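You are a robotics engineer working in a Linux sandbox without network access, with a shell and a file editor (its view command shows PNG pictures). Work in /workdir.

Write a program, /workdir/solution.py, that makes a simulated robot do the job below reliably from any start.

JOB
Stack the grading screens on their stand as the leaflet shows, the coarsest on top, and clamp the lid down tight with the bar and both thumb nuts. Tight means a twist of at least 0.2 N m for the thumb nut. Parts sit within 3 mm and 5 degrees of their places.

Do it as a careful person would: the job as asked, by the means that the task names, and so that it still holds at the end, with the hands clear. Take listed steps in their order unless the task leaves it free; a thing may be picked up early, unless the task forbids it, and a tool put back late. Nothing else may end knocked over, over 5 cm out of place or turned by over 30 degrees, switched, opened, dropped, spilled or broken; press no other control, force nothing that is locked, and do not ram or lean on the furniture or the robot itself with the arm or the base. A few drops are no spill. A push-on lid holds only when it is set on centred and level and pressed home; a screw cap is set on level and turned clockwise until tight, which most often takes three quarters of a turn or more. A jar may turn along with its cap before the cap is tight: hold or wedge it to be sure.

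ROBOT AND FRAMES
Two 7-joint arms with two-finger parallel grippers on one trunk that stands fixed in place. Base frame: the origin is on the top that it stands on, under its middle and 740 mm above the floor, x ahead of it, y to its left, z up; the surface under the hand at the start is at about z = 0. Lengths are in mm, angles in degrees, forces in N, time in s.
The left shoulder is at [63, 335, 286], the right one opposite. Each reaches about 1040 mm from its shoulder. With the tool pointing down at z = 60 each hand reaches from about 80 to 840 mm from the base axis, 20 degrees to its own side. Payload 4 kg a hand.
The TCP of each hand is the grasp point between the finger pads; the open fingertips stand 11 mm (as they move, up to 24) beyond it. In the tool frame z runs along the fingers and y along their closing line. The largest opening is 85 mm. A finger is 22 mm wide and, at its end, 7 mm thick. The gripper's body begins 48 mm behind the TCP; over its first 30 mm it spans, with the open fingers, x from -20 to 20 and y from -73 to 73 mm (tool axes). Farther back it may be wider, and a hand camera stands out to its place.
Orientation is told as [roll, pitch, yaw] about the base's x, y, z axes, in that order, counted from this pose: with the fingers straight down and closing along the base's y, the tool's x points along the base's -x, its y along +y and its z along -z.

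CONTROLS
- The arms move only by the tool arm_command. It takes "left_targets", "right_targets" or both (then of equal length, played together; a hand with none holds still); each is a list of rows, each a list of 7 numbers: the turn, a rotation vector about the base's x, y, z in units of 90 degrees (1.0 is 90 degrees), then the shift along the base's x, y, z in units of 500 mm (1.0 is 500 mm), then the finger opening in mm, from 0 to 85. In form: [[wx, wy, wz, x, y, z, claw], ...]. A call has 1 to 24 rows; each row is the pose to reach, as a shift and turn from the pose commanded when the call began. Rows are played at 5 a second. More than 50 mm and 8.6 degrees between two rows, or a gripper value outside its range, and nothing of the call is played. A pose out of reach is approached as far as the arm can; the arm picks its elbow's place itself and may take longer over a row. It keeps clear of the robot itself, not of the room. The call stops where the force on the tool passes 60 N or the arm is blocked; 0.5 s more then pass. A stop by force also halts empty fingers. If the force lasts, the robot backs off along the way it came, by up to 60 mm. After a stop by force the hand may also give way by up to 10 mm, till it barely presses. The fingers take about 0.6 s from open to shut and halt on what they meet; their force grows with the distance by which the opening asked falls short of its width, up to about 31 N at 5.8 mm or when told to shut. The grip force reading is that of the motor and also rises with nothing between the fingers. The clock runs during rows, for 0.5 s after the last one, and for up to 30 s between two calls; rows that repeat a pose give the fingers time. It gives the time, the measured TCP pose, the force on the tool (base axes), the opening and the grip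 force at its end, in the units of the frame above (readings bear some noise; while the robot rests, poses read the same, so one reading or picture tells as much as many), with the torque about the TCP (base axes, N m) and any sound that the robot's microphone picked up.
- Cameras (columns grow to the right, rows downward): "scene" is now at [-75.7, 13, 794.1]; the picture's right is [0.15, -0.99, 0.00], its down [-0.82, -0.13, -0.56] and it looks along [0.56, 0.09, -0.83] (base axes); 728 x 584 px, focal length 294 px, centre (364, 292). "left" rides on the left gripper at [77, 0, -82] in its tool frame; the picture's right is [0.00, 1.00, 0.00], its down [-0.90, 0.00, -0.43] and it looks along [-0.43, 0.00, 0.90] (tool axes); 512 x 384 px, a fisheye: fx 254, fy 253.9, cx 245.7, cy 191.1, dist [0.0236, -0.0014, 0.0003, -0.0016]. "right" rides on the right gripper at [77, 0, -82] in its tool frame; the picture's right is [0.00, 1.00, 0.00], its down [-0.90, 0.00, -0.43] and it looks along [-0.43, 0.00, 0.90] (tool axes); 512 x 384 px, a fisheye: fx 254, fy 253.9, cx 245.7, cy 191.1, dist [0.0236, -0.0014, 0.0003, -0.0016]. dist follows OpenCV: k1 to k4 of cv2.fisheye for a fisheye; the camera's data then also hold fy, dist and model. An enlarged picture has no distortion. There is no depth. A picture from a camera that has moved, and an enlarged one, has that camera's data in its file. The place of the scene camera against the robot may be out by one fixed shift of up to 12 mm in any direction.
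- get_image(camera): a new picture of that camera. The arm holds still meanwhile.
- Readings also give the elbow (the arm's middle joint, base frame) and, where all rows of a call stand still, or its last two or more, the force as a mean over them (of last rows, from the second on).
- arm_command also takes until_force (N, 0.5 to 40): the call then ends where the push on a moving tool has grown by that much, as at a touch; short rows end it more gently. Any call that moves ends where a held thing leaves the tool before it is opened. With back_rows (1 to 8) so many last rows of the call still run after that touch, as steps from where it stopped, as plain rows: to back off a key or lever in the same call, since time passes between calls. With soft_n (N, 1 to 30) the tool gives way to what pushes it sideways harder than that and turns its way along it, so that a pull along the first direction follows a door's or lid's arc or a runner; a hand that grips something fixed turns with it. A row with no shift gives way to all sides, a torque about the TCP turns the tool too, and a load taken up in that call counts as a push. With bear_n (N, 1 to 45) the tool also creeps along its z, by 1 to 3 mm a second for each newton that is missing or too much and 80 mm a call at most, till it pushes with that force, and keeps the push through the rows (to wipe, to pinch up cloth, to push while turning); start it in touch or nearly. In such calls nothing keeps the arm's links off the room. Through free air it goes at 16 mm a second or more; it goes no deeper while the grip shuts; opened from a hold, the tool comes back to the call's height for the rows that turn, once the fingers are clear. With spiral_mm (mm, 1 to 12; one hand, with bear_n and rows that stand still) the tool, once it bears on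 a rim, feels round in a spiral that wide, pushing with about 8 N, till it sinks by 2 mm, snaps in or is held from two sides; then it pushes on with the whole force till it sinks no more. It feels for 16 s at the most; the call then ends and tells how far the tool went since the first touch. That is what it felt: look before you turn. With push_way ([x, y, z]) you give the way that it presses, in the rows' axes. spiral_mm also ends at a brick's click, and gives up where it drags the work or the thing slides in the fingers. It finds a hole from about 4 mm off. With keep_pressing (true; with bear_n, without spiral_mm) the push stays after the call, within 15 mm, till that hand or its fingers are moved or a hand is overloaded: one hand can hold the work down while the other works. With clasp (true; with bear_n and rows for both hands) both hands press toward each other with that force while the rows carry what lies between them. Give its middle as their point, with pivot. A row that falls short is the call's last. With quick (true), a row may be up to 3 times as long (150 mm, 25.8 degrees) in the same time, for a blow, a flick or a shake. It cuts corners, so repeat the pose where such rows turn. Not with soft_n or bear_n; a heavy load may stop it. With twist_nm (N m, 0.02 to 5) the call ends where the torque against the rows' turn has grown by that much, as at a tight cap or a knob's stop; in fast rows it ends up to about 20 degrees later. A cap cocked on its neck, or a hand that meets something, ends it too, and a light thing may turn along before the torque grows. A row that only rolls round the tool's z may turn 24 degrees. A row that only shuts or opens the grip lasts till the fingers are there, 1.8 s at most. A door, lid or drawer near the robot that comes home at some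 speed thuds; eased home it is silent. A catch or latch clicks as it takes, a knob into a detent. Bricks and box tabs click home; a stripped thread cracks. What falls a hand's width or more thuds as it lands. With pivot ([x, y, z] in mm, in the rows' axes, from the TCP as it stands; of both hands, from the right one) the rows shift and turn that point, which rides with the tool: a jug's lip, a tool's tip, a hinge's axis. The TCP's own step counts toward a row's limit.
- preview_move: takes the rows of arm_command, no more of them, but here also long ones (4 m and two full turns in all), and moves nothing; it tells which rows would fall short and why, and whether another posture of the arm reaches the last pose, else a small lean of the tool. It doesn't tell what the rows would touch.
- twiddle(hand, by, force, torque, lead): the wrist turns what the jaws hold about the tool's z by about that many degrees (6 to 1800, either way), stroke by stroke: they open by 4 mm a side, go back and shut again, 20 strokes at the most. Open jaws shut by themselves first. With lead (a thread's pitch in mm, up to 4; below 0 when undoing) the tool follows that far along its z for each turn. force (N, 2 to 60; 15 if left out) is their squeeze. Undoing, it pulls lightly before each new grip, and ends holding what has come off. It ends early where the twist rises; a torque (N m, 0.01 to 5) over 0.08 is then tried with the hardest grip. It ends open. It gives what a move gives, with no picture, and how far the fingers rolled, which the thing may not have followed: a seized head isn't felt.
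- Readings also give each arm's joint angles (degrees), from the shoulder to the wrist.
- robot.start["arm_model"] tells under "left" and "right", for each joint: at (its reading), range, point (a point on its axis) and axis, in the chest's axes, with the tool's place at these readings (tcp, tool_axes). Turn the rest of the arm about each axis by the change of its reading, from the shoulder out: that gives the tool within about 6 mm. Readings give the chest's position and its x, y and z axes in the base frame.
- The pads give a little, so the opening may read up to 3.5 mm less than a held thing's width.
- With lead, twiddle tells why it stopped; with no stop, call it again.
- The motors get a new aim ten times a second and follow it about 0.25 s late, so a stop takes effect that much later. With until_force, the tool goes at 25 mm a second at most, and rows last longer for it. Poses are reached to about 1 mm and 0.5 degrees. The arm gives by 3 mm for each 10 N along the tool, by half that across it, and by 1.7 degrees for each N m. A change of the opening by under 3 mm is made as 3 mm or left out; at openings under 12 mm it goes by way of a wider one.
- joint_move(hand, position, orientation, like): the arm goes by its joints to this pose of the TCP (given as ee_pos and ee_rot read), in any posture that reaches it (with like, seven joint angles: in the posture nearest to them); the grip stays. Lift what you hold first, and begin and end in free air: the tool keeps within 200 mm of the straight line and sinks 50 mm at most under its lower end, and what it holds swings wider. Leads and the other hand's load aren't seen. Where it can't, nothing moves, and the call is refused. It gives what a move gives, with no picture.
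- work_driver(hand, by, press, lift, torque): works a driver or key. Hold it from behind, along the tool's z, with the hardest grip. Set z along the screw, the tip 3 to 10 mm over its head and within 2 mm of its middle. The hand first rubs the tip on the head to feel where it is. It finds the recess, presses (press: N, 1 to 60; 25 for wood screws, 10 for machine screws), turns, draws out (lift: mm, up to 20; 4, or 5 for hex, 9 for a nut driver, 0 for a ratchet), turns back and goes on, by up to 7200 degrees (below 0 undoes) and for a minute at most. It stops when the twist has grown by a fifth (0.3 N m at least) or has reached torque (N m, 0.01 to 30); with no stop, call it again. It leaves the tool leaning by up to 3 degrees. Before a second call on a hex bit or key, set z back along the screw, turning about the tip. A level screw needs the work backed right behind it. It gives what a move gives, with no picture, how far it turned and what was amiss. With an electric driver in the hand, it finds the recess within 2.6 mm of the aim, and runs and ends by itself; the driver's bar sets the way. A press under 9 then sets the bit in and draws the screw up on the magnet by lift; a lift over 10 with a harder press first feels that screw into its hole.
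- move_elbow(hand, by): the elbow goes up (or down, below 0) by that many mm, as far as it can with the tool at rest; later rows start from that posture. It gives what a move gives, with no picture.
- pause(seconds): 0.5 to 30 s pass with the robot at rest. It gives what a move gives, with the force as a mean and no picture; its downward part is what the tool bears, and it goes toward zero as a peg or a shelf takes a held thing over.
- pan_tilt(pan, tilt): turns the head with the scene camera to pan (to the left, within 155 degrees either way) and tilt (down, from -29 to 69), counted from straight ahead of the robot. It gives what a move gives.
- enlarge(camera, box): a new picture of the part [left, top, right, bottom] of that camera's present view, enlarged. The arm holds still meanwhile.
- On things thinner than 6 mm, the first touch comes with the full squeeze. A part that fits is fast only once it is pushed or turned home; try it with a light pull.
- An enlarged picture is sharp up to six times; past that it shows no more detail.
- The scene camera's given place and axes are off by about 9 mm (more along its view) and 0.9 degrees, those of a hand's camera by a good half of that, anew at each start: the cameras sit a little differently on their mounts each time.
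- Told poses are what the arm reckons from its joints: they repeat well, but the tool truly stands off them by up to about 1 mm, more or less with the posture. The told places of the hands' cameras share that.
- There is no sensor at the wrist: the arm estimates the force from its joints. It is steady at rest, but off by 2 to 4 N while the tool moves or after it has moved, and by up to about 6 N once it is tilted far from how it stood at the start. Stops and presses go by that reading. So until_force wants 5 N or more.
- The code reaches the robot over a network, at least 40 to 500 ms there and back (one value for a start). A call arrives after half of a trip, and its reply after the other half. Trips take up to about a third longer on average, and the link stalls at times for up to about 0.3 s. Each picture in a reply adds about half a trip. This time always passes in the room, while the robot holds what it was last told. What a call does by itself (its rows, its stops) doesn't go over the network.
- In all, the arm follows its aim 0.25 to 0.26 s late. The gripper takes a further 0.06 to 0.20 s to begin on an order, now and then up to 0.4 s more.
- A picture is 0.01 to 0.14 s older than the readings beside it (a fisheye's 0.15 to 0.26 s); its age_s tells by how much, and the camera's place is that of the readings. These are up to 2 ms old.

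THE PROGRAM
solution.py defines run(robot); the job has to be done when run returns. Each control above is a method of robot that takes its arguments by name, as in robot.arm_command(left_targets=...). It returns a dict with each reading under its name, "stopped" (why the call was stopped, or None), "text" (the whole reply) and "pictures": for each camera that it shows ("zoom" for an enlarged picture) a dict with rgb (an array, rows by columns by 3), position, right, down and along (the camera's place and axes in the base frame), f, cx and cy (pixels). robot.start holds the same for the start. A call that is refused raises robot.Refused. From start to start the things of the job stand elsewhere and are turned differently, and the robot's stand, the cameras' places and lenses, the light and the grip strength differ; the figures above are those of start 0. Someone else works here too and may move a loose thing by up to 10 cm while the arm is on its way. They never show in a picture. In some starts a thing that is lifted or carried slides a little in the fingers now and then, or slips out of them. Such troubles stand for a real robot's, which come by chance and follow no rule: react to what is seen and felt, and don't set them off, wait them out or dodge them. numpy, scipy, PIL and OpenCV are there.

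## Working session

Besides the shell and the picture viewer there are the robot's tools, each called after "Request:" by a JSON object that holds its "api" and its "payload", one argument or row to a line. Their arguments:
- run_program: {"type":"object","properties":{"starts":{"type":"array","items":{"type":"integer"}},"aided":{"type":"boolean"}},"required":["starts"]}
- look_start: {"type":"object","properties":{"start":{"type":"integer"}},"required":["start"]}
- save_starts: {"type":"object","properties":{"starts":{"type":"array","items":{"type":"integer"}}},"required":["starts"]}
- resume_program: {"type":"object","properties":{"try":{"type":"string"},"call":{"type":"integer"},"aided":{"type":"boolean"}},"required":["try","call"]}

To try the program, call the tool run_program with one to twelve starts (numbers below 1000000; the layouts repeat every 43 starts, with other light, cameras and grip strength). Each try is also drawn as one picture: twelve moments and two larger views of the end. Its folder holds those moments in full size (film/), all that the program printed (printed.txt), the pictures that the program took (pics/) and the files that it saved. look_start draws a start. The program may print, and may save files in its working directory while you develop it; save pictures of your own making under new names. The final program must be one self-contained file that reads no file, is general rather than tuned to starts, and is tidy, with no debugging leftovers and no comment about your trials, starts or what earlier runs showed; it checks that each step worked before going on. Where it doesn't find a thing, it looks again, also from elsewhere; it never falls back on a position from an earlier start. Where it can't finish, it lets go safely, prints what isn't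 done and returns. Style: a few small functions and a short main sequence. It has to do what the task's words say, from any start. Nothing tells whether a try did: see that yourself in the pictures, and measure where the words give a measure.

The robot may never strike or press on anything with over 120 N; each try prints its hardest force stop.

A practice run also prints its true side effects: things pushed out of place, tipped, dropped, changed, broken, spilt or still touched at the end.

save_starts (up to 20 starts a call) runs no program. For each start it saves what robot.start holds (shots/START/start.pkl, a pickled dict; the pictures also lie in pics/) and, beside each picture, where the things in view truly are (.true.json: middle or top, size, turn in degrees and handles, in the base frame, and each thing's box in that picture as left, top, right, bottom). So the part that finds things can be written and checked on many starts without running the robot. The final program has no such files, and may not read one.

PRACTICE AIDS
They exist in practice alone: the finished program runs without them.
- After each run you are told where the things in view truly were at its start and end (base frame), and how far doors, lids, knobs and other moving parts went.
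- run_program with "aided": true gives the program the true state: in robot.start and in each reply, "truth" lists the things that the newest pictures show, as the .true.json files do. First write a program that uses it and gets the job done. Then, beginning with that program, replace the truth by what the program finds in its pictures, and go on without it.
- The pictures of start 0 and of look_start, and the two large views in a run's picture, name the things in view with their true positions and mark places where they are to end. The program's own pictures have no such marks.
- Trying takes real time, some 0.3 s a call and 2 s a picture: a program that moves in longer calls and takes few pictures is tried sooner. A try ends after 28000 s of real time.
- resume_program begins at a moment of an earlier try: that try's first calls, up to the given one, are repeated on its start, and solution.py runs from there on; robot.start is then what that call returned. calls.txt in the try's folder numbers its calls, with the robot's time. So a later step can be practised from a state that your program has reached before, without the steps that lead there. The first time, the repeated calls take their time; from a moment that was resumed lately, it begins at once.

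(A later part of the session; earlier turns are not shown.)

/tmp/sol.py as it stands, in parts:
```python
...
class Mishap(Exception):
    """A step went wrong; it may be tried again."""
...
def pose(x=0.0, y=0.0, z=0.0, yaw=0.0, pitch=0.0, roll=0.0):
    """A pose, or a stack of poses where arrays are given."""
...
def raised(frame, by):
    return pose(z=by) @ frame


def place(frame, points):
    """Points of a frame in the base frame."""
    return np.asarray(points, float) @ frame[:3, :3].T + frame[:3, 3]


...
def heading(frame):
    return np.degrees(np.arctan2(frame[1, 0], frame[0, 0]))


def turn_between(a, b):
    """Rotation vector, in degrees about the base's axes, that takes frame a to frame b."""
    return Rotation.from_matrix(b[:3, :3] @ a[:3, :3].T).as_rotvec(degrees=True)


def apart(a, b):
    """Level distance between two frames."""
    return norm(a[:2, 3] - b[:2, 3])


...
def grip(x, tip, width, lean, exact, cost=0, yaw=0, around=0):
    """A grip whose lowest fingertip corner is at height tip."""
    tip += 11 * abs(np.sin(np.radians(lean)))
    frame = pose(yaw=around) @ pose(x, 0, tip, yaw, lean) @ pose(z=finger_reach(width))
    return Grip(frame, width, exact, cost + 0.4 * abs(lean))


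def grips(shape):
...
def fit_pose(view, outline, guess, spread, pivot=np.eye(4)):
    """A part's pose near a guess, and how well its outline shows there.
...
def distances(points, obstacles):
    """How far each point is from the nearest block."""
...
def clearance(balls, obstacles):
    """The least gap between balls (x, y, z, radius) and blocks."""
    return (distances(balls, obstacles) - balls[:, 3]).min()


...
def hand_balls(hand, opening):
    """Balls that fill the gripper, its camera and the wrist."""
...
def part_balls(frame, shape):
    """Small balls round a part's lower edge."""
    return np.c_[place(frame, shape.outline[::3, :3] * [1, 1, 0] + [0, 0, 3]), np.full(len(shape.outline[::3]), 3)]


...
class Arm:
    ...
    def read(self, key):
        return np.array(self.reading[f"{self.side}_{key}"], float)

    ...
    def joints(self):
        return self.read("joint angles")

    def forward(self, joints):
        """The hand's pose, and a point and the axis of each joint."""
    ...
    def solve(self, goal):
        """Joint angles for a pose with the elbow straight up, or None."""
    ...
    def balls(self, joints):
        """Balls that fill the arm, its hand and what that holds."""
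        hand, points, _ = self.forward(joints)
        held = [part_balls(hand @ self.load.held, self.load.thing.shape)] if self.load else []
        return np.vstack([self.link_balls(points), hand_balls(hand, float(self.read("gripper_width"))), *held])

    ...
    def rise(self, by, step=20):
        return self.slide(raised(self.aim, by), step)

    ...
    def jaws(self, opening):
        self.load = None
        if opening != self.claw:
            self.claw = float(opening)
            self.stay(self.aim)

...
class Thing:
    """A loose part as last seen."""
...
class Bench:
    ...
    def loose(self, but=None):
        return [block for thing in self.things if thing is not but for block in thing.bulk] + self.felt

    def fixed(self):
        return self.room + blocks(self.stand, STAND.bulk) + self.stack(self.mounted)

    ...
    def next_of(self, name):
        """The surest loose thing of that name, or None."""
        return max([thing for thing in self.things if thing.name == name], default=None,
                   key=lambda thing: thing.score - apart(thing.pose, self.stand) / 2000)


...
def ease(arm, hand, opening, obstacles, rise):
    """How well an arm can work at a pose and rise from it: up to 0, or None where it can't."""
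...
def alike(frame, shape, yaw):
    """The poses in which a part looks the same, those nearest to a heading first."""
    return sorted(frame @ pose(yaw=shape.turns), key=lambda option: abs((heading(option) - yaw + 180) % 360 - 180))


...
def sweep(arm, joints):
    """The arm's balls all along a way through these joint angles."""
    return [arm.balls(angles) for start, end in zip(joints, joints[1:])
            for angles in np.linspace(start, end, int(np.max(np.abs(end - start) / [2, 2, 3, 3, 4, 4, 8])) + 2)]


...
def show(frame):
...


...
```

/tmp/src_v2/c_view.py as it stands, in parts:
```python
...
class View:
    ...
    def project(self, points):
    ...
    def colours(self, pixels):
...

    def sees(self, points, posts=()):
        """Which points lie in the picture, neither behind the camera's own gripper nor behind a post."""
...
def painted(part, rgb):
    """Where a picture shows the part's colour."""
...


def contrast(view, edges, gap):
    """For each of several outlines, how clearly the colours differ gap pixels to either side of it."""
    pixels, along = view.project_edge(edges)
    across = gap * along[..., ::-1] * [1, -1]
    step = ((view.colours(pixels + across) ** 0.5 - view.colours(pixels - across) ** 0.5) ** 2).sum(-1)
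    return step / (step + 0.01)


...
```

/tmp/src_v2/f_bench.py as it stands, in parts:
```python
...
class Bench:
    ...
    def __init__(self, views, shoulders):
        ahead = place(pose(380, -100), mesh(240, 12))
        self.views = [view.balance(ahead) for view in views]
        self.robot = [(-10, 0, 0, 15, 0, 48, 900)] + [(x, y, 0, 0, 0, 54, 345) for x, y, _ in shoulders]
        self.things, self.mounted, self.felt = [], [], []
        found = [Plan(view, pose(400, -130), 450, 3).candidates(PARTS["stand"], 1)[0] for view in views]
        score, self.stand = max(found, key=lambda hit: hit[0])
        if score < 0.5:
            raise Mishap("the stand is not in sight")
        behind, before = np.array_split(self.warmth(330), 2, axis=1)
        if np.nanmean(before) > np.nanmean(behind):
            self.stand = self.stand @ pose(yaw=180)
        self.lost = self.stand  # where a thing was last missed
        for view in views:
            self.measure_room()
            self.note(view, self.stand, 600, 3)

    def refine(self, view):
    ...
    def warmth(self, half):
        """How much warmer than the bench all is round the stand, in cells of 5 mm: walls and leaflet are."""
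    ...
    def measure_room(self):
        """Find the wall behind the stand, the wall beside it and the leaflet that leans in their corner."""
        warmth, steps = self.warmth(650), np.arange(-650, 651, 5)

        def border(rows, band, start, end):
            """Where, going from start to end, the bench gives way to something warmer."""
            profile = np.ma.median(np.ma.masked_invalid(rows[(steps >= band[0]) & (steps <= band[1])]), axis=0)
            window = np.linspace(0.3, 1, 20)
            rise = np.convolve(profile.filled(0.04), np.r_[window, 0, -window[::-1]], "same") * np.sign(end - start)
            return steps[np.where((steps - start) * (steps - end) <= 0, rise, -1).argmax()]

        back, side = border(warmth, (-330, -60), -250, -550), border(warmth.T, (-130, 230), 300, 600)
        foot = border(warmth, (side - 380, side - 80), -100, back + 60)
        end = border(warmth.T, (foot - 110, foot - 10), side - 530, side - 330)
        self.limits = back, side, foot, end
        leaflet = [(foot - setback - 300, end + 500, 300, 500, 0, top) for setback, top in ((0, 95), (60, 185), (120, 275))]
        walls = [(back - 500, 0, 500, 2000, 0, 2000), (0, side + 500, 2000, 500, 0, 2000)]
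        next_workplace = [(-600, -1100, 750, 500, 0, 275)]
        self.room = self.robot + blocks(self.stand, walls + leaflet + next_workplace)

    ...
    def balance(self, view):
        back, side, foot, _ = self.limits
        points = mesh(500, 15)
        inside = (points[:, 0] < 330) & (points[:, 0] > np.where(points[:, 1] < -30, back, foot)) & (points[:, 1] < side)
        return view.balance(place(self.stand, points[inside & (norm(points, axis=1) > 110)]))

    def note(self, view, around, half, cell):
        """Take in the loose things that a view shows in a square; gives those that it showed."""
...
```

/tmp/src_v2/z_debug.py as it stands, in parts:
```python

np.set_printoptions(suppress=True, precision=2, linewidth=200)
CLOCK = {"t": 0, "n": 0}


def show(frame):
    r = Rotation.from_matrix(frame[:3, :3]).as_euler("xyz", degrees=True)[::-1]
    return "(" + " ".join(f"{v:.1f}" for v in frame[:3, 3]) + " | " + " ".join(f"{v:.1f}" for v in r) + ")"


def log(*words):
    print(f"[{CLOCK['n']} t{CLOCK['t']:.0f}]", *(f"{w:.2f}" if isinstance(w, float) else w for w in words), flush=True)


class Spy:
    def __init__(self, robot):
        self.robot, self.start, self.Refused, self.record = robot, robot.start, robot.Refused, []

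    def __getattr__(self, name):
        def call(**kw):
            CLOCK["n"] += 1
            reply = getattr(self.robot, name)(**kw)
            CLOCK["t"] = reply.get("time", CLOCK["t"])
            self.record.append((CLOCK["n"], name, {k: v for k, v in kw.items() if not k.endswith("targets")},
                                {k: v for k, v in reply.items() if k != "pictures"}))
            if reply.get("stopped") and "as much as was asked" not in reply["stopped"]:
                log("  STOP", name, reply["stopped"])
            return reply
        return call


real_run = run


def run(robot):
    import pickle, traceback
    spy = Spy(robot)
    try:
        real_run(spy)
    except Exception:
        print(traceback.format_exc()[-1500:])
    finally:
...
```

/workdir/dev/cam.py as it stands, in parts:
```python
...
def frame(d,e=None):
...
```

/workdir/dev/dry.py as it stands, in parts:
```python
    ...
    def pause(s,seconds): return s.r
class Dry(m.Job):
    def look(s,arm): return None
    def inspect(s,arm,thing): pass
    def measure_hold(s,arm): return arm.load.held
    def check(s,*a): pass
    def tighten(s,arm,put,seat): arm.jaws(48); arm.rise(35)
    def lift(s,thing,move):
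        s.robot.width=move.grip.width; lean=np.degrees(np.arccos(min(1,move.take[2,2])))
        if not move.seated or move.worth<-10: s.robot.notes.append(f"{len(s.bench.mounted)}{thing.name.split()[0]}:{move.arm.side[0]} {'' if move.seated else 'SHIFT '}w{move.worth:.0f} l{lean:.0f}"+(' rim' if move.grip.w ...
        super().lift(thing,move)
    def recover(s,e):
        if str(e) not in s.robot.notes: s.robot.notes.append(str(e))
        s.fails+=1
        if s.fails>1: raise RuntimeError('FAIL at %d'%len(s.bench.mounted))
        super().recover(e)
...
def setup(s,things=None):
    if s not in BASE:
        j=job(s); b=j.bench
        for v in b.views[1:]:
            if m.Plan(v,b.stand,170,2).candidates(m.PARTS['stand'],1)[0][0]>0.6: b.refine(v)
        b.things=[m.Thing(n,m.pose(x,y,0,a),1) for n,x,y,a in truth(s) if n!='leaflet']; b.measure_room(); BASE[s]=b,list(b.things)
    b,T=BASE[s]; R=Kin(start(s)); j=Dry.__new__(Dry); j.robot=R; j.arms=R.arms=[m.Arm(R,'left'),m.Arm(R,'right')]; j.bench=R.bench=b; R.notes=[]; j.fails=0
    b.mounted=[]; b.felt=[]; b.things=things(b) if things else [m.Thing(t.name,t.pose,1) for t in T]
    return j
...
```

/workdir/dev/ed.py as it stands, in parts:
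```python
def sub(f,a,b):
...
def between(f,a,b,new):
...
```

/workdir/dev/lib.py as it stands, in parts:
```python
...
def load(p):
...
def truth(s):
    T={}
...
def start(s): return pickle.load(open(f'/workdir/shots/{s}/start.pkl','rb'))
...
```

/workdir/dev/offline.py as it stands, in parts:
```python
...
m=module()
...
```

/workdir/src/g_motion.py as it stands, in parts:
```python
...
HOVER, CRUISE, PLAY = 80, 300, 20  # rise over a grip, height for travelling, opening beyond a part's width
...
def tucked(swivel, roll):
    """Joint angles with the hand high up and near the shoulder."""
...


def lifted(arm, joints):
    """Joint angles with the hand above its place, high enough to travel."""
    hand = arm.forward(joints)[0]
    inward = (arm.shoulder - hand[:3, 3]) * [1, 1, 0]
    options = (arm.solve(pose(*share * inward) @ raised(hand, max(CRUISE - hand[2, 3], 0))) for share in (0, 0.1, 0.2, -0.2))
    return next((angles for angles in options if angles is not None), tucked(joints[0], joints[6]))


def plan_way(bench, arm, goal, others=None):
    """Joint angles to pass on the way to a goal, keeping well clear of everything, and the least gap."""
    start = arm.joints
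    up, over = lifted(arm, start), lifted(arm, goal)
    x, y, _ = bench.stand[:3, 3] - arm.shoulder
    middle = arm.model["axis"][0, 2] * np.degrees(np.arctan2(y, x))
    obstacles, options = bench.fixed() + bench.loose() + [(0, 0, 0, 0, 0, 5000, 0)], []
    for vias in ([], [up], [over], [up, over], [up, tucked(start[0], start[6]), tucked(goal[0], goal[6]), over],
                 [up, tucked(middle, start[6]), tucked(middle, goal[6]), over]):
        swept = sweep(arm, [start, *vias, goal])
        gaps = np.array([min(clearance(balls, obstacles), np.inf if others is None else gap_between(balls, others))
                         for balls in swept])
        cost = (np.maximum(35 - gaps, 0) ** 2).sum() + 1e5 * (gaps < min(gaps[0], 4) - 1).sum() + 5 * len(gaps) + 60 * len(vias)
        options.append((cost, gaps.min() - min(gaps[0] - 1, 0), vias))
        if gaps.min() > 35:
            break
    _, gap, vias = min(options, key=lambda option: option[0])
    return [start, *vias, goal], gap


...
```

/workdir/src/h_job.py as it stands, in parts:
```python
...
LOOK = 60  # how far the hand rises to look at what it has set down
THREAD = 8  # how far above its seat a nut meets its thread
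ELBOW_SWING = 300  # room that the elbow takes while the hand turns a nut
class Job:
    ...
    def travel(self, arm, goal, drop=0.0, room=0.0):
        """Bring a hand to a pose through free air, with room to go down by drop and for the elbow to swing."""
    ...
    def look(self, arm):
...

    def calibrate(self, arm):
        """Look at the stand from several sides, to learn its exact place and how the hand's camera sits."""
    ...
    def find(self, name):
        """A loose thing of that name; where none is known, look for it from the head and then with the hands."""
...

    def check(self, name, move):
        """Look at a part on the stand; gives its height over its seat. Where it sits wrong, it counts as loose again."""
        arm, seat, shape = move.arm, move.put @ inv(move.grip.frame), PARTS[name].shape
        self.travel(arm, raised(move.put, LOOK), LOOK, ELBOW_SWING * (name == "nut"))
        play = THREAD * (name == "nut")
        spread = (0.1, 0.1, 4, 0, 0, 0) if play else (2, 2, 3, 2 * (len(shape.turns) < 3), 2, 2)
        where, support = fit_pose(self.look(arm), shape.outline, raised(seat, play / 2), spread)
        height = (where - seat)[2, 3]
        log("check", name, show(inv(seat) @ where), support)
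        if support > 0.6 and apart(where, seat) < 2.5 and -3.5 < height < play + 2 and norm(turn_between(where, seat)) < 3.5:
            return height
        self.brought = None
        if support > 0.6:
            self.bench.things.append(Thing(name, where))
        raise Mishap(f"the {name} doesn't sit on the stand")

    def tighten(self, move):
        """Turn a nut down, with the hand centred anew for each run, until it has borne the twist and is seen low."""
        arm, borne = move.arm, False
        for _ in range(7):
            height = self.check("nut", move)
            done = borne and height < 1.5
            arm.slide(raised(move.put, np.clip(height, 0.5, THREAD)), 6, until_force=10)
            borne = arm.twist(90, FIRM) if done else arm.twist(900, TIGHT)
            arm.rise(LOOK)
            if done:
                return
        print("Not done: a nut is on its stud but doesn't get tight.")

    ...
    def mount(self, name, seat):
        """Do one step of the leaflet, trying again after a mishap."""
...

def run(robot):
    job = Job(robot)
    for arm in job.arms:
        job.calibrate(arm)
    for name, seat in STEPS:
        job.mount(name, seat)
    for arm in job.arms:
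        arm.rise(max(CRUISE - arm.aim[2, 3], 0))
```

View /tmp/m.png

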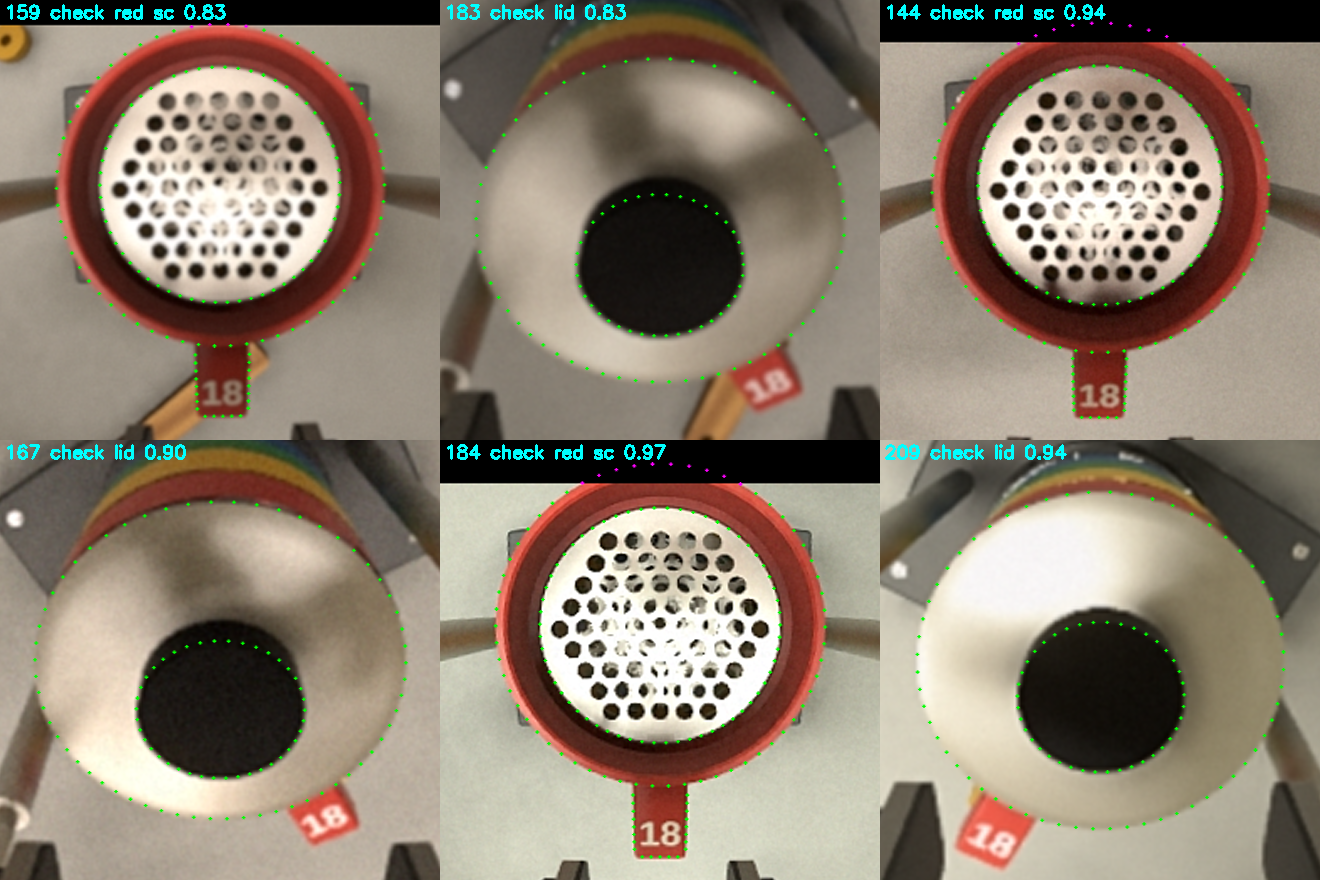

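```bash
cd /workdir; python - <<'E'
import sys; sys.path.insert(0,'dev')
from ed import *
sub('c_view.py','''def contrast(view''','''def shows_colour(view, part, where):
    """Whether a view shows the part's colour at that pose."""
    points = place(where, part.shape.paint[:, :3])
    seen = view.sees(points)
    return painted(part, view.colours(view.project(points[None])))[0, seen].sum() > 0.5 * seen.sum()


def contrast(view''')
between('h_job.py','    def check(self','    def tighten(self','''    def check(self, name, move):
        """Look at a part on the stand; gives its height over its seat. Where it sits wrong, it counts as loose again."""
        arm, seat, shape = move.arm, move.put @ inv(move.grip.frame), PARTS[name].shape
        self.travel(arm, raised(move.put, LOOK), LOOK, ELBOW_SWING * (name == "nut"))
        view, play = self.look(arm), THREAD * (name == "nut")
        spread = (0.1, 0.1, 4, 0, 0, 0) if play else (2, 2, 3, 2 * (len(shape.turns) < 3), 2, 2)
        where, support = fit_pose(view, shape.outline, raised(seat, play / 2), spread)
        there, height = support > 0.5 and shows_colour(view, PARTS[name], where), (where - seat)[2, 3]
        log("check", name, there, show(inv(seat) @ where), support)
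        if there and apart(where, seat) < 2.5 and -3.5 < height < play + 2 and norm(turn_between(where, seat)) < 3.5:
            return height
        self.brought = None
        if there:
            self.bench.things.append(Thing(name, where))
        raise Mishap(f"the {name} doesn't sit on the stand")

''')
s=open('dev/dry.py').read()
s=s.replace("    def tighten(s,arm,put,seat): arm.jaws(48); arm.rise(35)\n","    def tighten(s,move): pass\n").replace("j.fails=0\n","j.fails=0; j.brought=None\n")
s=s.replace("class Dry(m.Job):","m.Arm.twist=lambda s,by,tq: s.jaws(48)\nclass Dry(m.Job):\n    def find(s,name):\n        if s.bench.next_of(name) is None: raise RuntimeError('FAIL lost %s'%name)\n        return s.bench.next_of(name)")
open('dev/dry.py','w').write(s)
E
(python dev/dry.py 0 1 2 3 4 5 6 7 8 9 > /tmp/a.txt 2>&1 &  python dev/dry.py 10 11 12 13 14 15 16 17 18 19 > /tmp/b.txt 2>&1; wait); cat /tmp/a.txt /tmp/b.txt
```

```text
0 cpu7 t397 gap(10, '0r') self85 6bar:r SHIFT w-7 l0
1 cpu12 t403 gap(0, '0r') self123 
2 cpu4 t362 gap(20, '6r') self143 5lid:r w-11 l10 | 7nut:r SHIFT w-12 l30
3 cpu11 t334 gap(11, '2r') self122 2green:r w-14 l20
4 cpu12 t414 gap(18, '8r') self82 3yellow:l SHIFT w-8 l0 rim
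5 cpu12 t359 gap(18, '6l') self83 6bar:l w-12 l20
6 cpu10 t352 gap(17, '0r') self74 
7 cpu10 t390 gap(17, '0r') self132 0yellow:r SHIFT w-8 l0 rim | 8nut:r SHIFT w-12 l30
8 cpu8 t305 gap(-6, '0r') self77 6bar:l SHIFT w-11 l10 | there is no clear way | 6bar:l SHIFT w-11 l10 | FAILED FAIL at 6
9 cpu6 t377 gap(16, '2r') self75 
10 cpu13 t421 gap(7, '6l') self92 6bar:l SHIFT w-7 l0 | 8nut:r SHIFT w-4 l10
11 cpu20 t380 gap(13, '0r') self73 7nut:r SHIFT w-8 l20
12 cpu10 t381 gap(9, '7r') self64 7nut:r w-13 l0
13 cpu6 t393 gap(2, '0r') self69 2green:l w-15 l10
14 cpu20 t417 gap(-5, '0r') self99 6bar:r SHIFT w-20 l30
15 cpu6 t399 gap(12, '0r') self125 6bar:r w-14 l20 | 7nut:l SHIFT w-8 l0 | 7nut:r SHIFT w-8 l20
16 cpu9 t412 gap(8, '0r') self75 8nut:r SHIFT w-10 l10
17 cpu7 t463 gap(11, '0r') self95 0green:l SHIFT w-8 l0 rim | 6bar:l SHIFT w-15 l20 | 6bar:l w-12 l20 | 8nut:r SHIFT w-8 l20
18 cpu15 t387 gap(23, '1r') self138 0pan:r SHIFT w-12 l30 | 1blue:r SHIFT w-3 l0
19 cpu12 t416 gap(13, '6r') self96 0nut:r SHIFT w-11 l0 | 1blue:l w-15 l20 | 2green:r w-13 l20
```

```bash
cd /workdir; cat > /tmp/t.py <<'E'
import sys; sys.path.insert(0,'/workdir/dev')
from dry import *
def who(balls,obs):
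    D=np.array([m.distances(balls,[o])-balls[:,3] for o in obs]); i,k=np.unravel_index(D.argmin(),D.shape)
    return f'gap {D.min():.0f} ball#{k}/{len(balls)} {balls[k].round()} obs#{i} {np.round(obs[i],1)}'
real=m.plan_way
def pw(bench,arm,goal,others=None):
    way,gap=real(bench,arm,goal,others)
    obs=bench.fixed()+bench.loose()
    sw=m.sweep(arm,way); g=[m.clearance(b,obs) for b in sw]
    if min(g)<5:
        k=int(np.argmin(g)); print(len(bench.mounted),arm.side,'vias',len(way)-2,'at',k,'/',len(g),who(sw[k],obs),'ret',round(gap),'start',round(g[0]),'end',round(g[-1]), 'load',bool(arm.load))
    return way,gap
m.plan_way=pw
for s in (8,14,1,13):
    j=setup(s); print(s,j.bench.limits,m.show(j.bench.stand),[t for t in truth(s) if t[0] in('bar','leaflet')]); print(play(j)[1])
E
python /tmp/t.py
```

```text
8 (np.int64(-400), np.int64(475), np.int64(-210), np.int64(-35)) (300.4 42.7 -0.0 | -179.9 0.0 0.0) [('bar', 508.0, 63.0, 170.0), ('leaflet', 597.0, -209.0, -91.0)]
0 right vias 0 at 0 / 23 gap -6 ball#30/41 [ 398. -416.  442.   23.] obs#4 [ 301.3 -932.3   -3.1 2000.   500.     0.  2000. ] ret 1 start -6 end 90 load False
6 left vias 2 at 3 / 37 gap -35 ball#64/80 [606.  46. 144.   3.] obs#6 [ 870.8 -421.8   -3.1  300.   500.     0.   185. ] ret -5 start -29 end 49 load True
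6 left vias 0 at 2 / 5 gap -31 ball#64/80 [598.  49. 123.   3.] obs#6 [ 870.8 -421.8   -3.1  300.   500.     0.   185. ] ret -5 start -25 end -29 load True
6 left vias 2 at 3 / 37 gap -35 ball#64/80 [606.  46. 144.   3.] obs#6 [ 870.8 -421.8   -3.1  300.   500.     0.   185. ] ret -5 start -29 end 49 load True
cpu9 t305 gap(-6, '0r') self77 6bar:l SHIFT w-11 l10 | there is no clear way | 6bar:l SHIFT w-11 l10 | FAILED FAIL at 6
14 (np.int64(-400), np.int64(490), np.int64(-185), np.int64(35)) (337.6 -0.3 0.0 | -179.4 -0.0 -0.0) [('bar', 473.0, -64.0, -97.0), ('leaflet', 620.0, -246.0, -91.0)]
0 right vias 0 at 0 / 22 gap -5 ball#30/41 [ 462. -471.  423.   23.] obs#4 [ 347.2 -990.3   -3.1 2000.   500.     0.  2000. ] ret 1 start -5 end 92 load False
cpu20 t417 gap(-5, '0r') self99 6bar:r SHIFT w-20 l30
1 (np.int64(-390), np.int64(470), np.int64(-200), np.int64(-5)) (344.0 -23.4 0.0 | 179.9 0.0 -0.0) [('bar', 171.0, 28.0, -47.0), ('leaflet', 640.0, -250.0, -90.0)]
0 right vias 0 at 0 / 42 gap 0 ball#30/41 [ 340. -470.  454.   23.] obs#4 [ 342.8 -993.4    3.1 2000.   500.     0.  2000. ] ret 1 start 0 end 94 load False
cpu12 t403 gap(0, '0r') self123 
13 (np.int64(-400), np.int64(485), np.int64(-200), np.int64(30)) (343.1 -9.3 0.0 | 179.9 0.0 -0.0) [('bar', 472.0, -1.0, -90.0), ('leaflet', 642.0, -250.0, -91.0)]
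0 right vias 0 at 0 / 40 gap 2 ball#30/41 [ 342. -469.  497.   23.] obs#4 [ 341.2 -994.3    3.1 2000.   500.     0.  2000. ] ret 2 start 2 end 93 load False
cpu7 t393 gap(2, '0r') self69 2green:l w-15 l10
```

```bash
cd /workdir; cat > /tmp/t.py <<'E'
import sys; sys.path.insert(0,'/workdir/dev')
from dry import *
for s in range(20):
    j=setup(s); b=j.bench
    L=[t for c in ('scene','left','right') for t in json.load(open(f'/workdir/shots/{s}/pics/000_{c}.true.json'))['things'] if t['name']=='grading leaflet']
    o=''
    if L:
        t=L[0]; c=m.place(m.inv(b.stand),t['centre']); o=f"leaflet {c.round()} size {t['size']} yaw {(t['yaw']-m.heading(b.stand))%180:.0f} tilt {t['tilt']} end {c[1]-max(t['size'])/2:.0f} far {c[1]+max(t['size'])/2:.0f}"
    print(s,[int(v) for v in b.limits],m.show(b.stand),o)
E
python /tmp/t.py
```

```text
0 [-400, 470, -200, 20] (341.5 -12.5 -0.0 | 179.6 -0.0 0.0) leaflet [-300.  235.  133.] size [420.0, 193.0, 265.0] yaw 90 tilt 0 end 25 far 445
1 [-390, 470, -200, -5] (344.0 -23.4 0.0 | 179.9 0.0 -0.0) leaflet [-296.  226.  133.] size [420.0, 193.0, 265.0] yaw 90 tilt 0 end 16 far 436
2 [-400, 475, -200, 20] (537.3 -326.1 0.0 | -135.1 0.0 0.0) 
3 [-405, 485, -215, 30] (529.9 -327.1 0.0 | -134.3 -0.0 0.0) 
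4 [-400, 460, -200, 15] (339.9 -16.7 0.0 | -179.8 -0.0 -0.0) leaflet [-299.  235.  133.] size [420.0, 193.0, 265.0] yaw 90 tilt 0 end 25 far 445
5 [-390, 490, -205, 35] (349.1 52.5 0.0 | 179.8 0.0 -0.0) leaflet [-295.  247.  133.] size [420.0, 193.0, 265.0] yaw 91 tilt 0 end 37 far 457
6 [-410, 475, -190, 20] (341.0 -14.1 0.0 | 179.8 -0.0 -0.0) 
7 [-395, 465, -195, 20] (533.1 -336.6 0.0 | -135.7 0.0 0.0) 
8 [-400, 475, -210, -35] (300.4 42.7 -0.0 | -179.9 0.0 0.0) leaflet [-296.  252.  133.] size [420.0, 193.0, 265.0] yaw 89 tilt 0 end 42 far 462
9 [-385, 470, -200, 35] (350.4 -12.4 -0.0 | 180.0 -0.0 -0.0) leaflet [-296.  251.  133.] size [420.0, 193.0, 265.0] yaw 91 tilt 0 end 41 far 461
10 [-400, 485, -205, 20] (294.3 46.6 0.0 | 179.7 0.0 -0.0) leaflet [-302.  240.  133.] size [420.0, 193.0, 265.0] yaw 91 tilt 0 end 30 far 450
11 [-395, 485, -200, 25] (348.5 -10.1 0.0 | 179.7 0.0 0.0) leaflet [-293.  239.  133.] size [420.0, 193.0, 265.0] yaw 90 tilt 0 end 29 far 449
12 [-395, 475, -200, 20] (342.7 -208.9 -0.0 | 179.5 -0.0 -0.0) leaflet [-300.  238.  133.] size [420.0, 193.0, 265.0] yaw 91 tilt 0 end 28 far 448
13 [-400, 485, -200, 30] (343.1 -9.3 0.0 | 179.9 0.0 -0.0) leaflet [-299.  240.  133.] size [420.0, 193.0, 265.0] yaw 89 tilt 0 end 30 far 450
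14 [-400, 490, -185, 35] (337.6 -0.3 0.0 | -179.4 -0.0 -0.0) leaflet [-280.  248.  133.] size [420.0, 193.0, 265.0] yaw 88 tilt 0 end 38 far 458
15 [-400, 475, -200, 40] (529.7 -324.8 0.0 | -134.6 0.0 0.0) 
16 [-390, 480, -180, 15] (351.3 -12.9 -0.0 | 180.0 -0.0 0.0) leaflet [-272.  233.  133.] size [420.0, 193.0, 265.0] yaw 91 tilt 0 end 23 far 443
17 [-390, 475, -205, -5] (336.6 -9.4 -0.0 | -179.9 -0.0 0.0) leaflet [-306.  245.  133.] size [420.0, 193.0, 265.0] yaw 88 tilt 0 end 35 far 455
18 [-405, 485, -190, 40] (530.6 -326.3 0.0 | -134.3 -0.0 0.0) 
19 [-395, 495, -205, 35] (350.3 0.7 0.0 | -179.8 0.0 0.0) 
```

```bash
cd /workdir; python - <<'E'
import sys; sys.path.insert(0,'dev')
from ed import *
sub('f_bench.py','''        end = border(warmth.T, (foot - 110, foot - 10), side - 530, side - 330)
        self.limits = back, side, foot, end
        leaflet = [(foot - setback - 300, end + 500, 300, 500, 0, top) for setback, top in ((0, 95), (60, 185), (120, 275))]
''','''        self.limits = back, side, foot
        leaflet = [(foot - setback - 300, side, 300, 455, 0, top) for setback, top in ((0, 95), (60, 185), (120, 275))]
''')
sub('f_bench.py','back, side, foot, _ = self.limits','back, side, foot = self.limits')
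sub('g_motion.py','gaps.min() - min(gaps[0] - 1, 0), vias','gaps.min() - min(gaps[0] - 8, 0), vias')
sub('f_bench.py','''        for view in views:
            self.note(view, self.stand, 540, 3)
''','''        for view in views:
            self.note(view, self.stand, 540, 3)
        self.things = list(filter(self.could_lie, self.things))
''')
E
cat > dev/rand.py <<'E'
import sys; sys.path.insert(0,'/workdir/dev')
from dry import *
FAM=[[2,3,7,15,18],[0,1,4,5,6,8,9,10,11,13,14,16,17,19],[12]]
def sampler(s,seed):
    rng=np.random.default_rng(seed); fam=next(f for f in FAM if s in f)
    pool=[(x,y) for k in fam for n,x,y,a in truth(k) if n!='leaflet']
    def things(b):
        out=[]; names=[n for n,_ in m.STEPS]; moved=rng.integers(len(names))
        for i,n in enumerate(names):
            while True:
                p=np.array(pool[rng.integers(len(pool))])+rng.normal(size=2)*(12 if len(fam)>1 else 45)
                if i==moved: a=rng.uniform(0,6.3); p+=rng.uniform(30,100)*np.array([np.cos(a),np.sin(a)])
                t=m.Thing(n,m.pose(*p,0,rng.uniform(-180,180)),1)
                obs=b.fixed()+[k for o in out for k in o.bulk]
                if m.clearance(m.part_balls(t.pose,t.shape),obs)>10 and m.distances(t.pose[:3,3],obs)>10 and all(m.distances(o.pose[:3,3],t.bulk)>10 for o in out) and p[0]>70: break
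            out.append(t)
        return out
    return things
if __name__=='__main__':
    for seed in range(int(sys.argv[1]),int(sys.argv[2])):
        s=[0,2,5,7,12,17,8,18][seed%8]; j=setup(s,sampler(s,seed)); ok,txt=play(j)
        print(seed,s,txt if not ok or 'gap(-' in txt else 'ok '+txt[:28],'' if ok else [(t.name,m.show(t.pose)) for t in [*j.bench.things[:0],m.Thing('nut',j.bench.lost)]],flush=True)
E
(timeout 560 python dev/rand.py 0 40 > /tmp/a.txt 2>&1 &  timeout 560 python dev/rand.py 40 80 > /tmp/b.txt 2>&1; wait); cat /tmp/a.txt /tmp/b.txt | grep -v " ok " ; cat /tmp/a.txt /tmp/b.txt | wc -l
```

```text
0 0 cpu4 t309 gap(30, '0l') self138 there is no clear way | FAILED FAIL at 6 [('nut', '(194.4 2.0 0.0 | -44.5 0.0 0.0)')]
1 2 cpu11 t337 gap(-3, '6r') self115 0pan:r w-14 l20 
6 8 cpu7 t424 gap(-6, '0r') self66 1blue:r SHIFT w-8 l0 rim 
14 8 cpu6 t407 gap(-6, '0r') self80 6bar:r w-17 l10 | 7nut:r SHIFT w-5 l10 
15 18 cpu4 t234 gap(32, '0r') self149 1blue:r w-16 l10 | no hand can take the bar | FAILED FAIL lost bar [('nut', '(805.3 -556.1 0.0 | 62.1 0.0 0.0)')]
22 8 cpu5 t423 gap(-6, '0r') self69 7nut:r w-10 l0 | 8nut:r SHIFT w-8 l20 
30 8 cpu11 t465 gap(-6, '0r') self79 3yellow:l w-10 l10 | 7nut:r SHIFT w-29 l30 | 7nut:r SHIFT w-6 l10 
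38 8 cpu23 t421 gap(-6, '0r') self101 0nut:l SHIFT w0 l0 
46 8 cpu12 t400 gap(-6, '0r') self105 7nut:l w-18 l0 
54 8 cpu11 t417 gap(-6, '0r') self77 8nut:r SHIFT w-8 l20 
62 8 cpu29 t369 gap(-6, '0r') self77 0pan:r w-12 l20 | 6bar:r SHIFT w-16 l20 
70 8 cpu12 t432 gap(-6, '0r') self120 0pan:l w-11 l20 | 2green:r w-11 l0 | 3yellow:r w-11 l20 | 6bar:l SHIFT w-11 l10 | 7nut:r SHIFT w-10 l20 | 7nut:r w-13 l0 
78 8 cpu22 t464 gap(-6, '0r') self93 2green:r SHIFT w-8 l0 rim | 3yellow:r SHIFT w-8 l0 rim 
79 18 cpu6 t231 gap(19, '1r') self149 0pan:r w-12 l20 | no hand can take the bar | FAILED FAIL lost bar [('nut', '(754.6 -359.3 0.0 | 136.2 0.0 0.0)')]
80
```

```bash
cd /workdir; cat > /tmp/t.py <<'E'
import sys; sys.path.insert(0,'/workdir/dev')
from rand import *
def who(balls,obs):
    D=np.array([m.distances(balls,[o])-balls[:,3] for o in obs]); i,k=np.unravel_index(D.argmin(),D.shape)
    return f'gap {D.min():.0f} ball#{k}/{len(balls)} {balls[k].round()} obs#{i} {np.round(obs[i],1)}'
real=m.plan_way
def pw(bench,arm,goal,others=None):
    way,gap=real(bench,arm,goal,others)
    obs=bench.fixed()+bench.loose()
    sw=m.sweep(arm,way); g=[m.clearance(b,obs) for b in sw]
    if gap<0:
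        k=int(np.argmin(g)); print(len(bench.mounted),arm.side,'vias',len(way)-2,'at',k,'/',len(g),who(sw[k],obs),'ret',round(gap),'start',round(g[0]),'end',round(g[-1]), 'load',bool(arm.load), m.show(arm.forward(way[0])[0]),m.show(arm.forward(way[-1])[0]))
    return way,gap
m.plan_way=pw
for seed in (0,15,79):
    s=[0,2,5,7,12,17,8,18][seed%8]; j=setup(s,sampler(s,seed)); b=j.bench; bar=[t for t in b.things if t.name=='bar'][0]; print(seed,b.limits,m.show(m.inv(b.stand)@bar.pose)); print(play(j)[1])
    if seed:
        a=j.arms[1]; obs=b.fixed()+b.loose()
        for g in m.grips(m.BAR):
            for fr in m.alike(bar.pose,m.BAR,0):
                h=fr@g.frame; gap=m.clearance(m.hand_balls(h,48),obs); q=[a.solve(h),a.solve(m.raised(h,80))]
                if gap>-3: print('  ',m.show(g.frame),round(m.heading(fr)),round(gap),[x is not None for x in q],m.ease(a,h,48,obs,80))
E
python /tmp/t.py
```

```text
0 (np.int64(-400), np.int64(470), np.int64(-200)) (147.3 -13.5 0.0 | -44.0 -0.0 -0.0)
6 right vias 1 at 2 / 23 gap -1 ball#62/80 [253. -24. 123.   3.] obs#21 [272.5 -12.    3.1  18.   10.    0.  141. ] ret -1 start 8 end 30 load True (191.5 4.8 106.9 | -44.5 -10.0 -0.0) (341.5 -8.6 252.9 | -90.4 -10.0 0.0)
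6 right vias 1 at 28 / 32 gap -2 ball#42/80 [253. -21. 136.   3.] obs#21 [272.5 -12.    3.1  18.   10.    0.  141. ] ret -2 start 22 end 10 load True (191.5 4.8 186.9 | -44.5 -10.0 0.0) (197.2 -0.7 107.0 | 135.5 -10.0 -0.0)
6 right vias 1 at 2 / 23 gap -1 ball#62/80 [253. -24. 123.   3.] obs#21 [272.5 -12.    3.1  18.   10.    0.  141. ] ret -1 start 8 end 30 load True (191.5 4.8 106.9 | -44.5 -10.0 -0.0) (341.5 -8.6 252.9 | -90.4 -10.0 0.0)
cpu6 t309 gap(30, '0l') self138 there is no clear way | FAILED FAIL at 6
15 (np.int64(-405), np.int64(485), np.int64(-190)) (-27.4 357.1 -0.0 | -163.6 -0.0 0.0)
cpu5 t233 gap(32, '0r') self149 1blue:r w-16 l10 | no hand can take the bar | FAILED FAIL lost bar
   (0.0 0.0 25.4 | 0.0 0.0 0.0) 62 60 [False, False] None
   (0.0 0.0 25.4 | 0.0 0.0 0.0) -118 60 [False, False] None
   (-45.0 0.0 25.4 | 0.0 0.0 0.0) 62 47 [False, False] None
   (-45.0 0.0 25.4 | 0.0 0.0 0.0) -118 30 [False, False] None
   (45.0 0.0 25.4 | 0.0 0.0 0.0) 62 68 [False, False] None
   (45.0 0.0 25.4 | 0.0 0.0 0.0) -118 47 [False, False] None
   (4.0 0.0 26.9 | 0.0 10.0 0.0) 62 64 [False, False] None
   (4.0 0.0 26.9 | 0.0 10.0 0.0) -118 55 [False, False] None
   (-41.0 0.0 26.9 | 0.0 10.0 0.0) 62 52 [False, False] None
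   (-41.0 0.0 26.9 | 0.0 10.0 0.0) -118 55 [False, False] None
   (49.0 0.0 26.9 | 0.0 10.0 0.0) 62 47 [False, False] None
   (49.0 0.0 26.9 | 0.0 10.0 0.0) -118 43 [False, False] None
   (-4.0 0.0 26.9 | 0.0 -10.0 0.0) 62 54 [False, False] None
   (-4.0 0.0 26.9 | 0.0 -10.0 0.0) -118 48 [False, False] None
   (-49.0 0.0 26.9 | 0.0 -10.0 0.0) 62 42 [False, False] None
   (-49.0 0.0 26.9 | 0.0 -10.0 0.0) -118 7 [False, False] None
   (41.0 0.0 26.9 | 0.0 -10.0 0.0) 62 67 [False, False] None
   (41.0 0.0 26.9 | 0.0 -10.0 0.0) -118 52 [False, False] None
   (7.8 0.0 27.8 | 0.0 20.0 0.0) 62 69 [False, False] None
   (7.8 0.0 27.8 | 0.0 20.0 0.0) -118 51 [False, False] None
   (-37.2 0.0 27.8 | 0.0 20.0 0.0) 62 56 [False, False] None
   (-37.2 0.0 27.8 | 0.0 20.0 0.0) -118 63 [False, False] None
   (52.8 0.0 27.8 | 0.0 20.0 0.0) 62 27 [False, False] None
   (52.8 0.0 27.8 | 0.0 20.0 0.0) -118 38 [False, False] None
   (-7.8 0.0 27.8 | 0.0 -20.0 0.0) 62 47 [False, False] None
   (-7.8 0.0 27.8 | 0.0 -20.0 0.0) -118 31 [False, False] None
   (-52.8 0.0 27.8 | 0.0 -20.0 0.0) 62 34 [False, False] None
   (37.2 0.0 27.8 | 0.0 -20.0 0.0) 62 60 [False, False] None
   (37.2 0.0 27.8 | 0.0 -20.0 0.0) -118 56 [False, False] None
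   (11.4 0.0 27.8 | 0.0 30.0 0.0) 62 51 [False, False] None
   (11.4 0.0 27.8 | 0.0 30.0 0.0) -118 36 [False, False] None
   (-33.6 0.0 27.8 | 0.0 30.0 0.0) 62 60 [False, False] None
   (-33.6 0.0 27.8 | 0.0 30.0 0.0) -118 49 [False, False] None
   (56.4 0.0 27.8 | 0.0 30.0 0.0) 62 8 [False, False] None
   (56.4 0.0 27.8 | 0.0 30.0 0.0) -118 23 [False, False] None
   (-11.4 0.0 27.8 | 0.0 -30.0 0.0) 62 36 [False, False] None
   (-11.4 0.0 27.8 | 0.0 -30.0 0.0) -118 18 [False, False] None
   (-56.4 0.0 27.8 | 0.0 -30.0 0.0) 62 23 [False, False] None
   (33.6 0.0 27.8 | 0.0 -30.0 0.0) 62 49 [False, False] None
   (33.6 0.0 27.8 | 0.0 -30.0 0.0) -118 54 [False, False] None
   (14.7 0.0 27.1 | 0.0 40.0 0.0) 62 17 [False, False] None
   (14.7 0.0 27.1 | 0.0 40.0 0.0) -118 23 [False, False] None
   (-30.3 0.0 27.1 | 0.0 40.0 0.0) 62 52 [False, False] None
   (-30.3 0.0 27.1 | 0.0 40.0 0.0) -118 36 [False, False] None
   (59.7 0.0 27.1 | 0.0 40.0 0.0) -118 10 [False, False] None
   (-14.7 0.0 27.1 | 0.0 -40.0 0.0) 62 23 [False, False] None
   (-59.7 0.0 27.1 | 0.0 -40.0 0.0) 62 10 [False, False] None
   (30.3 0.0 27.1 | 0.0 -40.0 0.0) 62 36 [False, False] None
   (30.3 0.0 27.1 | 0.0 -40.0 0.0) -118 29 [False, False] None
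79 (np.int64(-405), np.int64(485), np.int64(-190)) (-132.7 183.4 0.0 | -89.5 0.0 0.0)
cpu6 t231 gap(19, '1r') self149 0pan:r w-12 l20 | no hand can take the bar | FAILED FAIL lost bar
```

```bash
cd /workdir; python - <<'E'
import sys; sys.path.insert(0,'dev')
from ed import *
between('g_motion.py','def lifted(arm','def plan_way','''def lifted(arm, joints, share=1.0):
    """Joint angles with the hand above its place, at that share of the way to the height for travelling."""
    hand = arm.forward(joints)[0]
    inward, above = (arm.shoulder - hand[:3, 3]) * [1, 1, 0], raised(hand, share * max(CRUISE - hand[2, 3], 0))
    options = (arm.solve(pose(*part * inward) @ above) for part in (0, 0.1, 0.2, -0.2))
    return next((angles for angles in options if angles is not None), tucked(joints[0], joints[6]))


''')
sub('g_motion.py','''    for vias in ([], [up], [over], [up, over], [up, tucked(start[0], start[6]), tucked(goal[0], goal[6]), over],
''','''    for vias in ([], [up], [over], [up, over], [lifted(arm, start, 0.5), up, over, lifted(arm, goal, 0.5)],
                 [up, tucked(start[0], start[6]), tucked(goal[0], goal[6]), over],
''')
between('h_job.py','def run(robot)',None,'''def run(robot):
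    job = None
    try:
        job = Job(robot)
        for arm in job.arms:
            job.calibrate(arm)
        for name, seat in STEPS:
            job.mount(name, seat)
    except Mishap as mishap:
        left = [name for name, _ in STEPS[len(job.bench.mounted) if job else 0:]]
        print(f"Not done: {', '.join(left)}, because {mishap}.")
    for arm in job.arms if job else []:
        arm.rise(max(CRUISE - arm.aim[2, 3], 0))
''')
open('src/z_debug.py','w').write('''

np.set_printoptions(suppress=True, precision=2, linewidth=200)
CLOCK = {"t": 0, "n": 0}


def show(frame):
    r = Rotation.from_matrix(frame[:3, :3]).as_euler("xyz", degrees=True)[::-1]
    return "(" + " ".join(f"{v:.1f}" for v in frame[:3, 3]) + " | " + " ".join(f"{v:.1f}" for v in r) + ")"


def log(*words):
    LINES.append(" ".join([f"[{CLOCK['n']} t{CLOCK['t']:.0f}]", *(f"{w:.2f}" if isinstance(w, float) else str(w) for w in words)]))
    if "MISHAP" in LINES[-1] or LOUD:
        print(LINES[-1], flush=True)


LINES, STATES, LOUD = [], {}, False


class Spy:
    def __init__(self, robot):
        self.robot, self.start, self.Refused, self.record = robot, robot.start, robot.Refused, []

    def __getattr__(self, name):
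        def call(**kw):
            reply = getattr(self.robot, name)(**kw)
            CLOCK["n"] += 1
            CLOCK["t"] = reply.get("time", CLOCK["t"])
            self.record.append((CLOCK["n"], name, {k: v for k, v in kw.items() if not k.endswith("targets")},
                                {k: v for k, v in reply.items() if k != "pictures"}))
            if reply.get("stopped") and "as much as was asked" not in reply["stopped"] and name != "twiddle":
                log("  STOP", name, reply["stopped"])
            if reply.get("heard"):
                log("  HEARD", reply["heard"])
            return reply
        return call


real_run, real_mount = run, Job.mount


def snap_mount(job, name, seat):
    b = job.bench
    STATES[len(b.mounted)] = dict(call=CLOCK["n"], arms=[dict(mount=a.mount, stand=a.stand, aim=a.aim, claw=a.claw) for a in job.arms],
                                  bench=dict(robot=b.robot, stand=b.stand, limits=b.limits, room=b.room, lost=b.lost),
                                  things=[(t.name, t.pose, t.score) for t in b.things])
    log("STEP", len(b.mounted), name)
    real_mount(job, name, seat)


Job.mount = snap_mount


def run(robot):
    import pickle, traceback
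    spy = Spy(robot)
    try:
        real_run(spy)
    except Exception:
        print(traceback.format_exc()[-1500:])
    finally:
        open("log.txt", "w").write("\\n".join(LINES) + "\\n")
        pickle.dump({**robot.start}, open("start.pkl", "wb"))
        pickle.dump(spy.record, open("record.pkl", "wb"))
        pickle.dump(STATES, open("states.pkl", "wb"))
''')
E
sed -i 's/        if not move.seated or move.worth<-10/        if not move.seated or move.worth<-10/' dev/dry.py
python dev/rand.py 0 1; python dev/dry.py 8; cat src/*.py > solution.py
```

```text
0 0 ok cpu8 t404 gap(5, '6r') self9 
8 cpu11 t435 gap(-6, '0r') self77 6bar:l SHIFT w-7 l0 | 7nut:l w-16 l0
```

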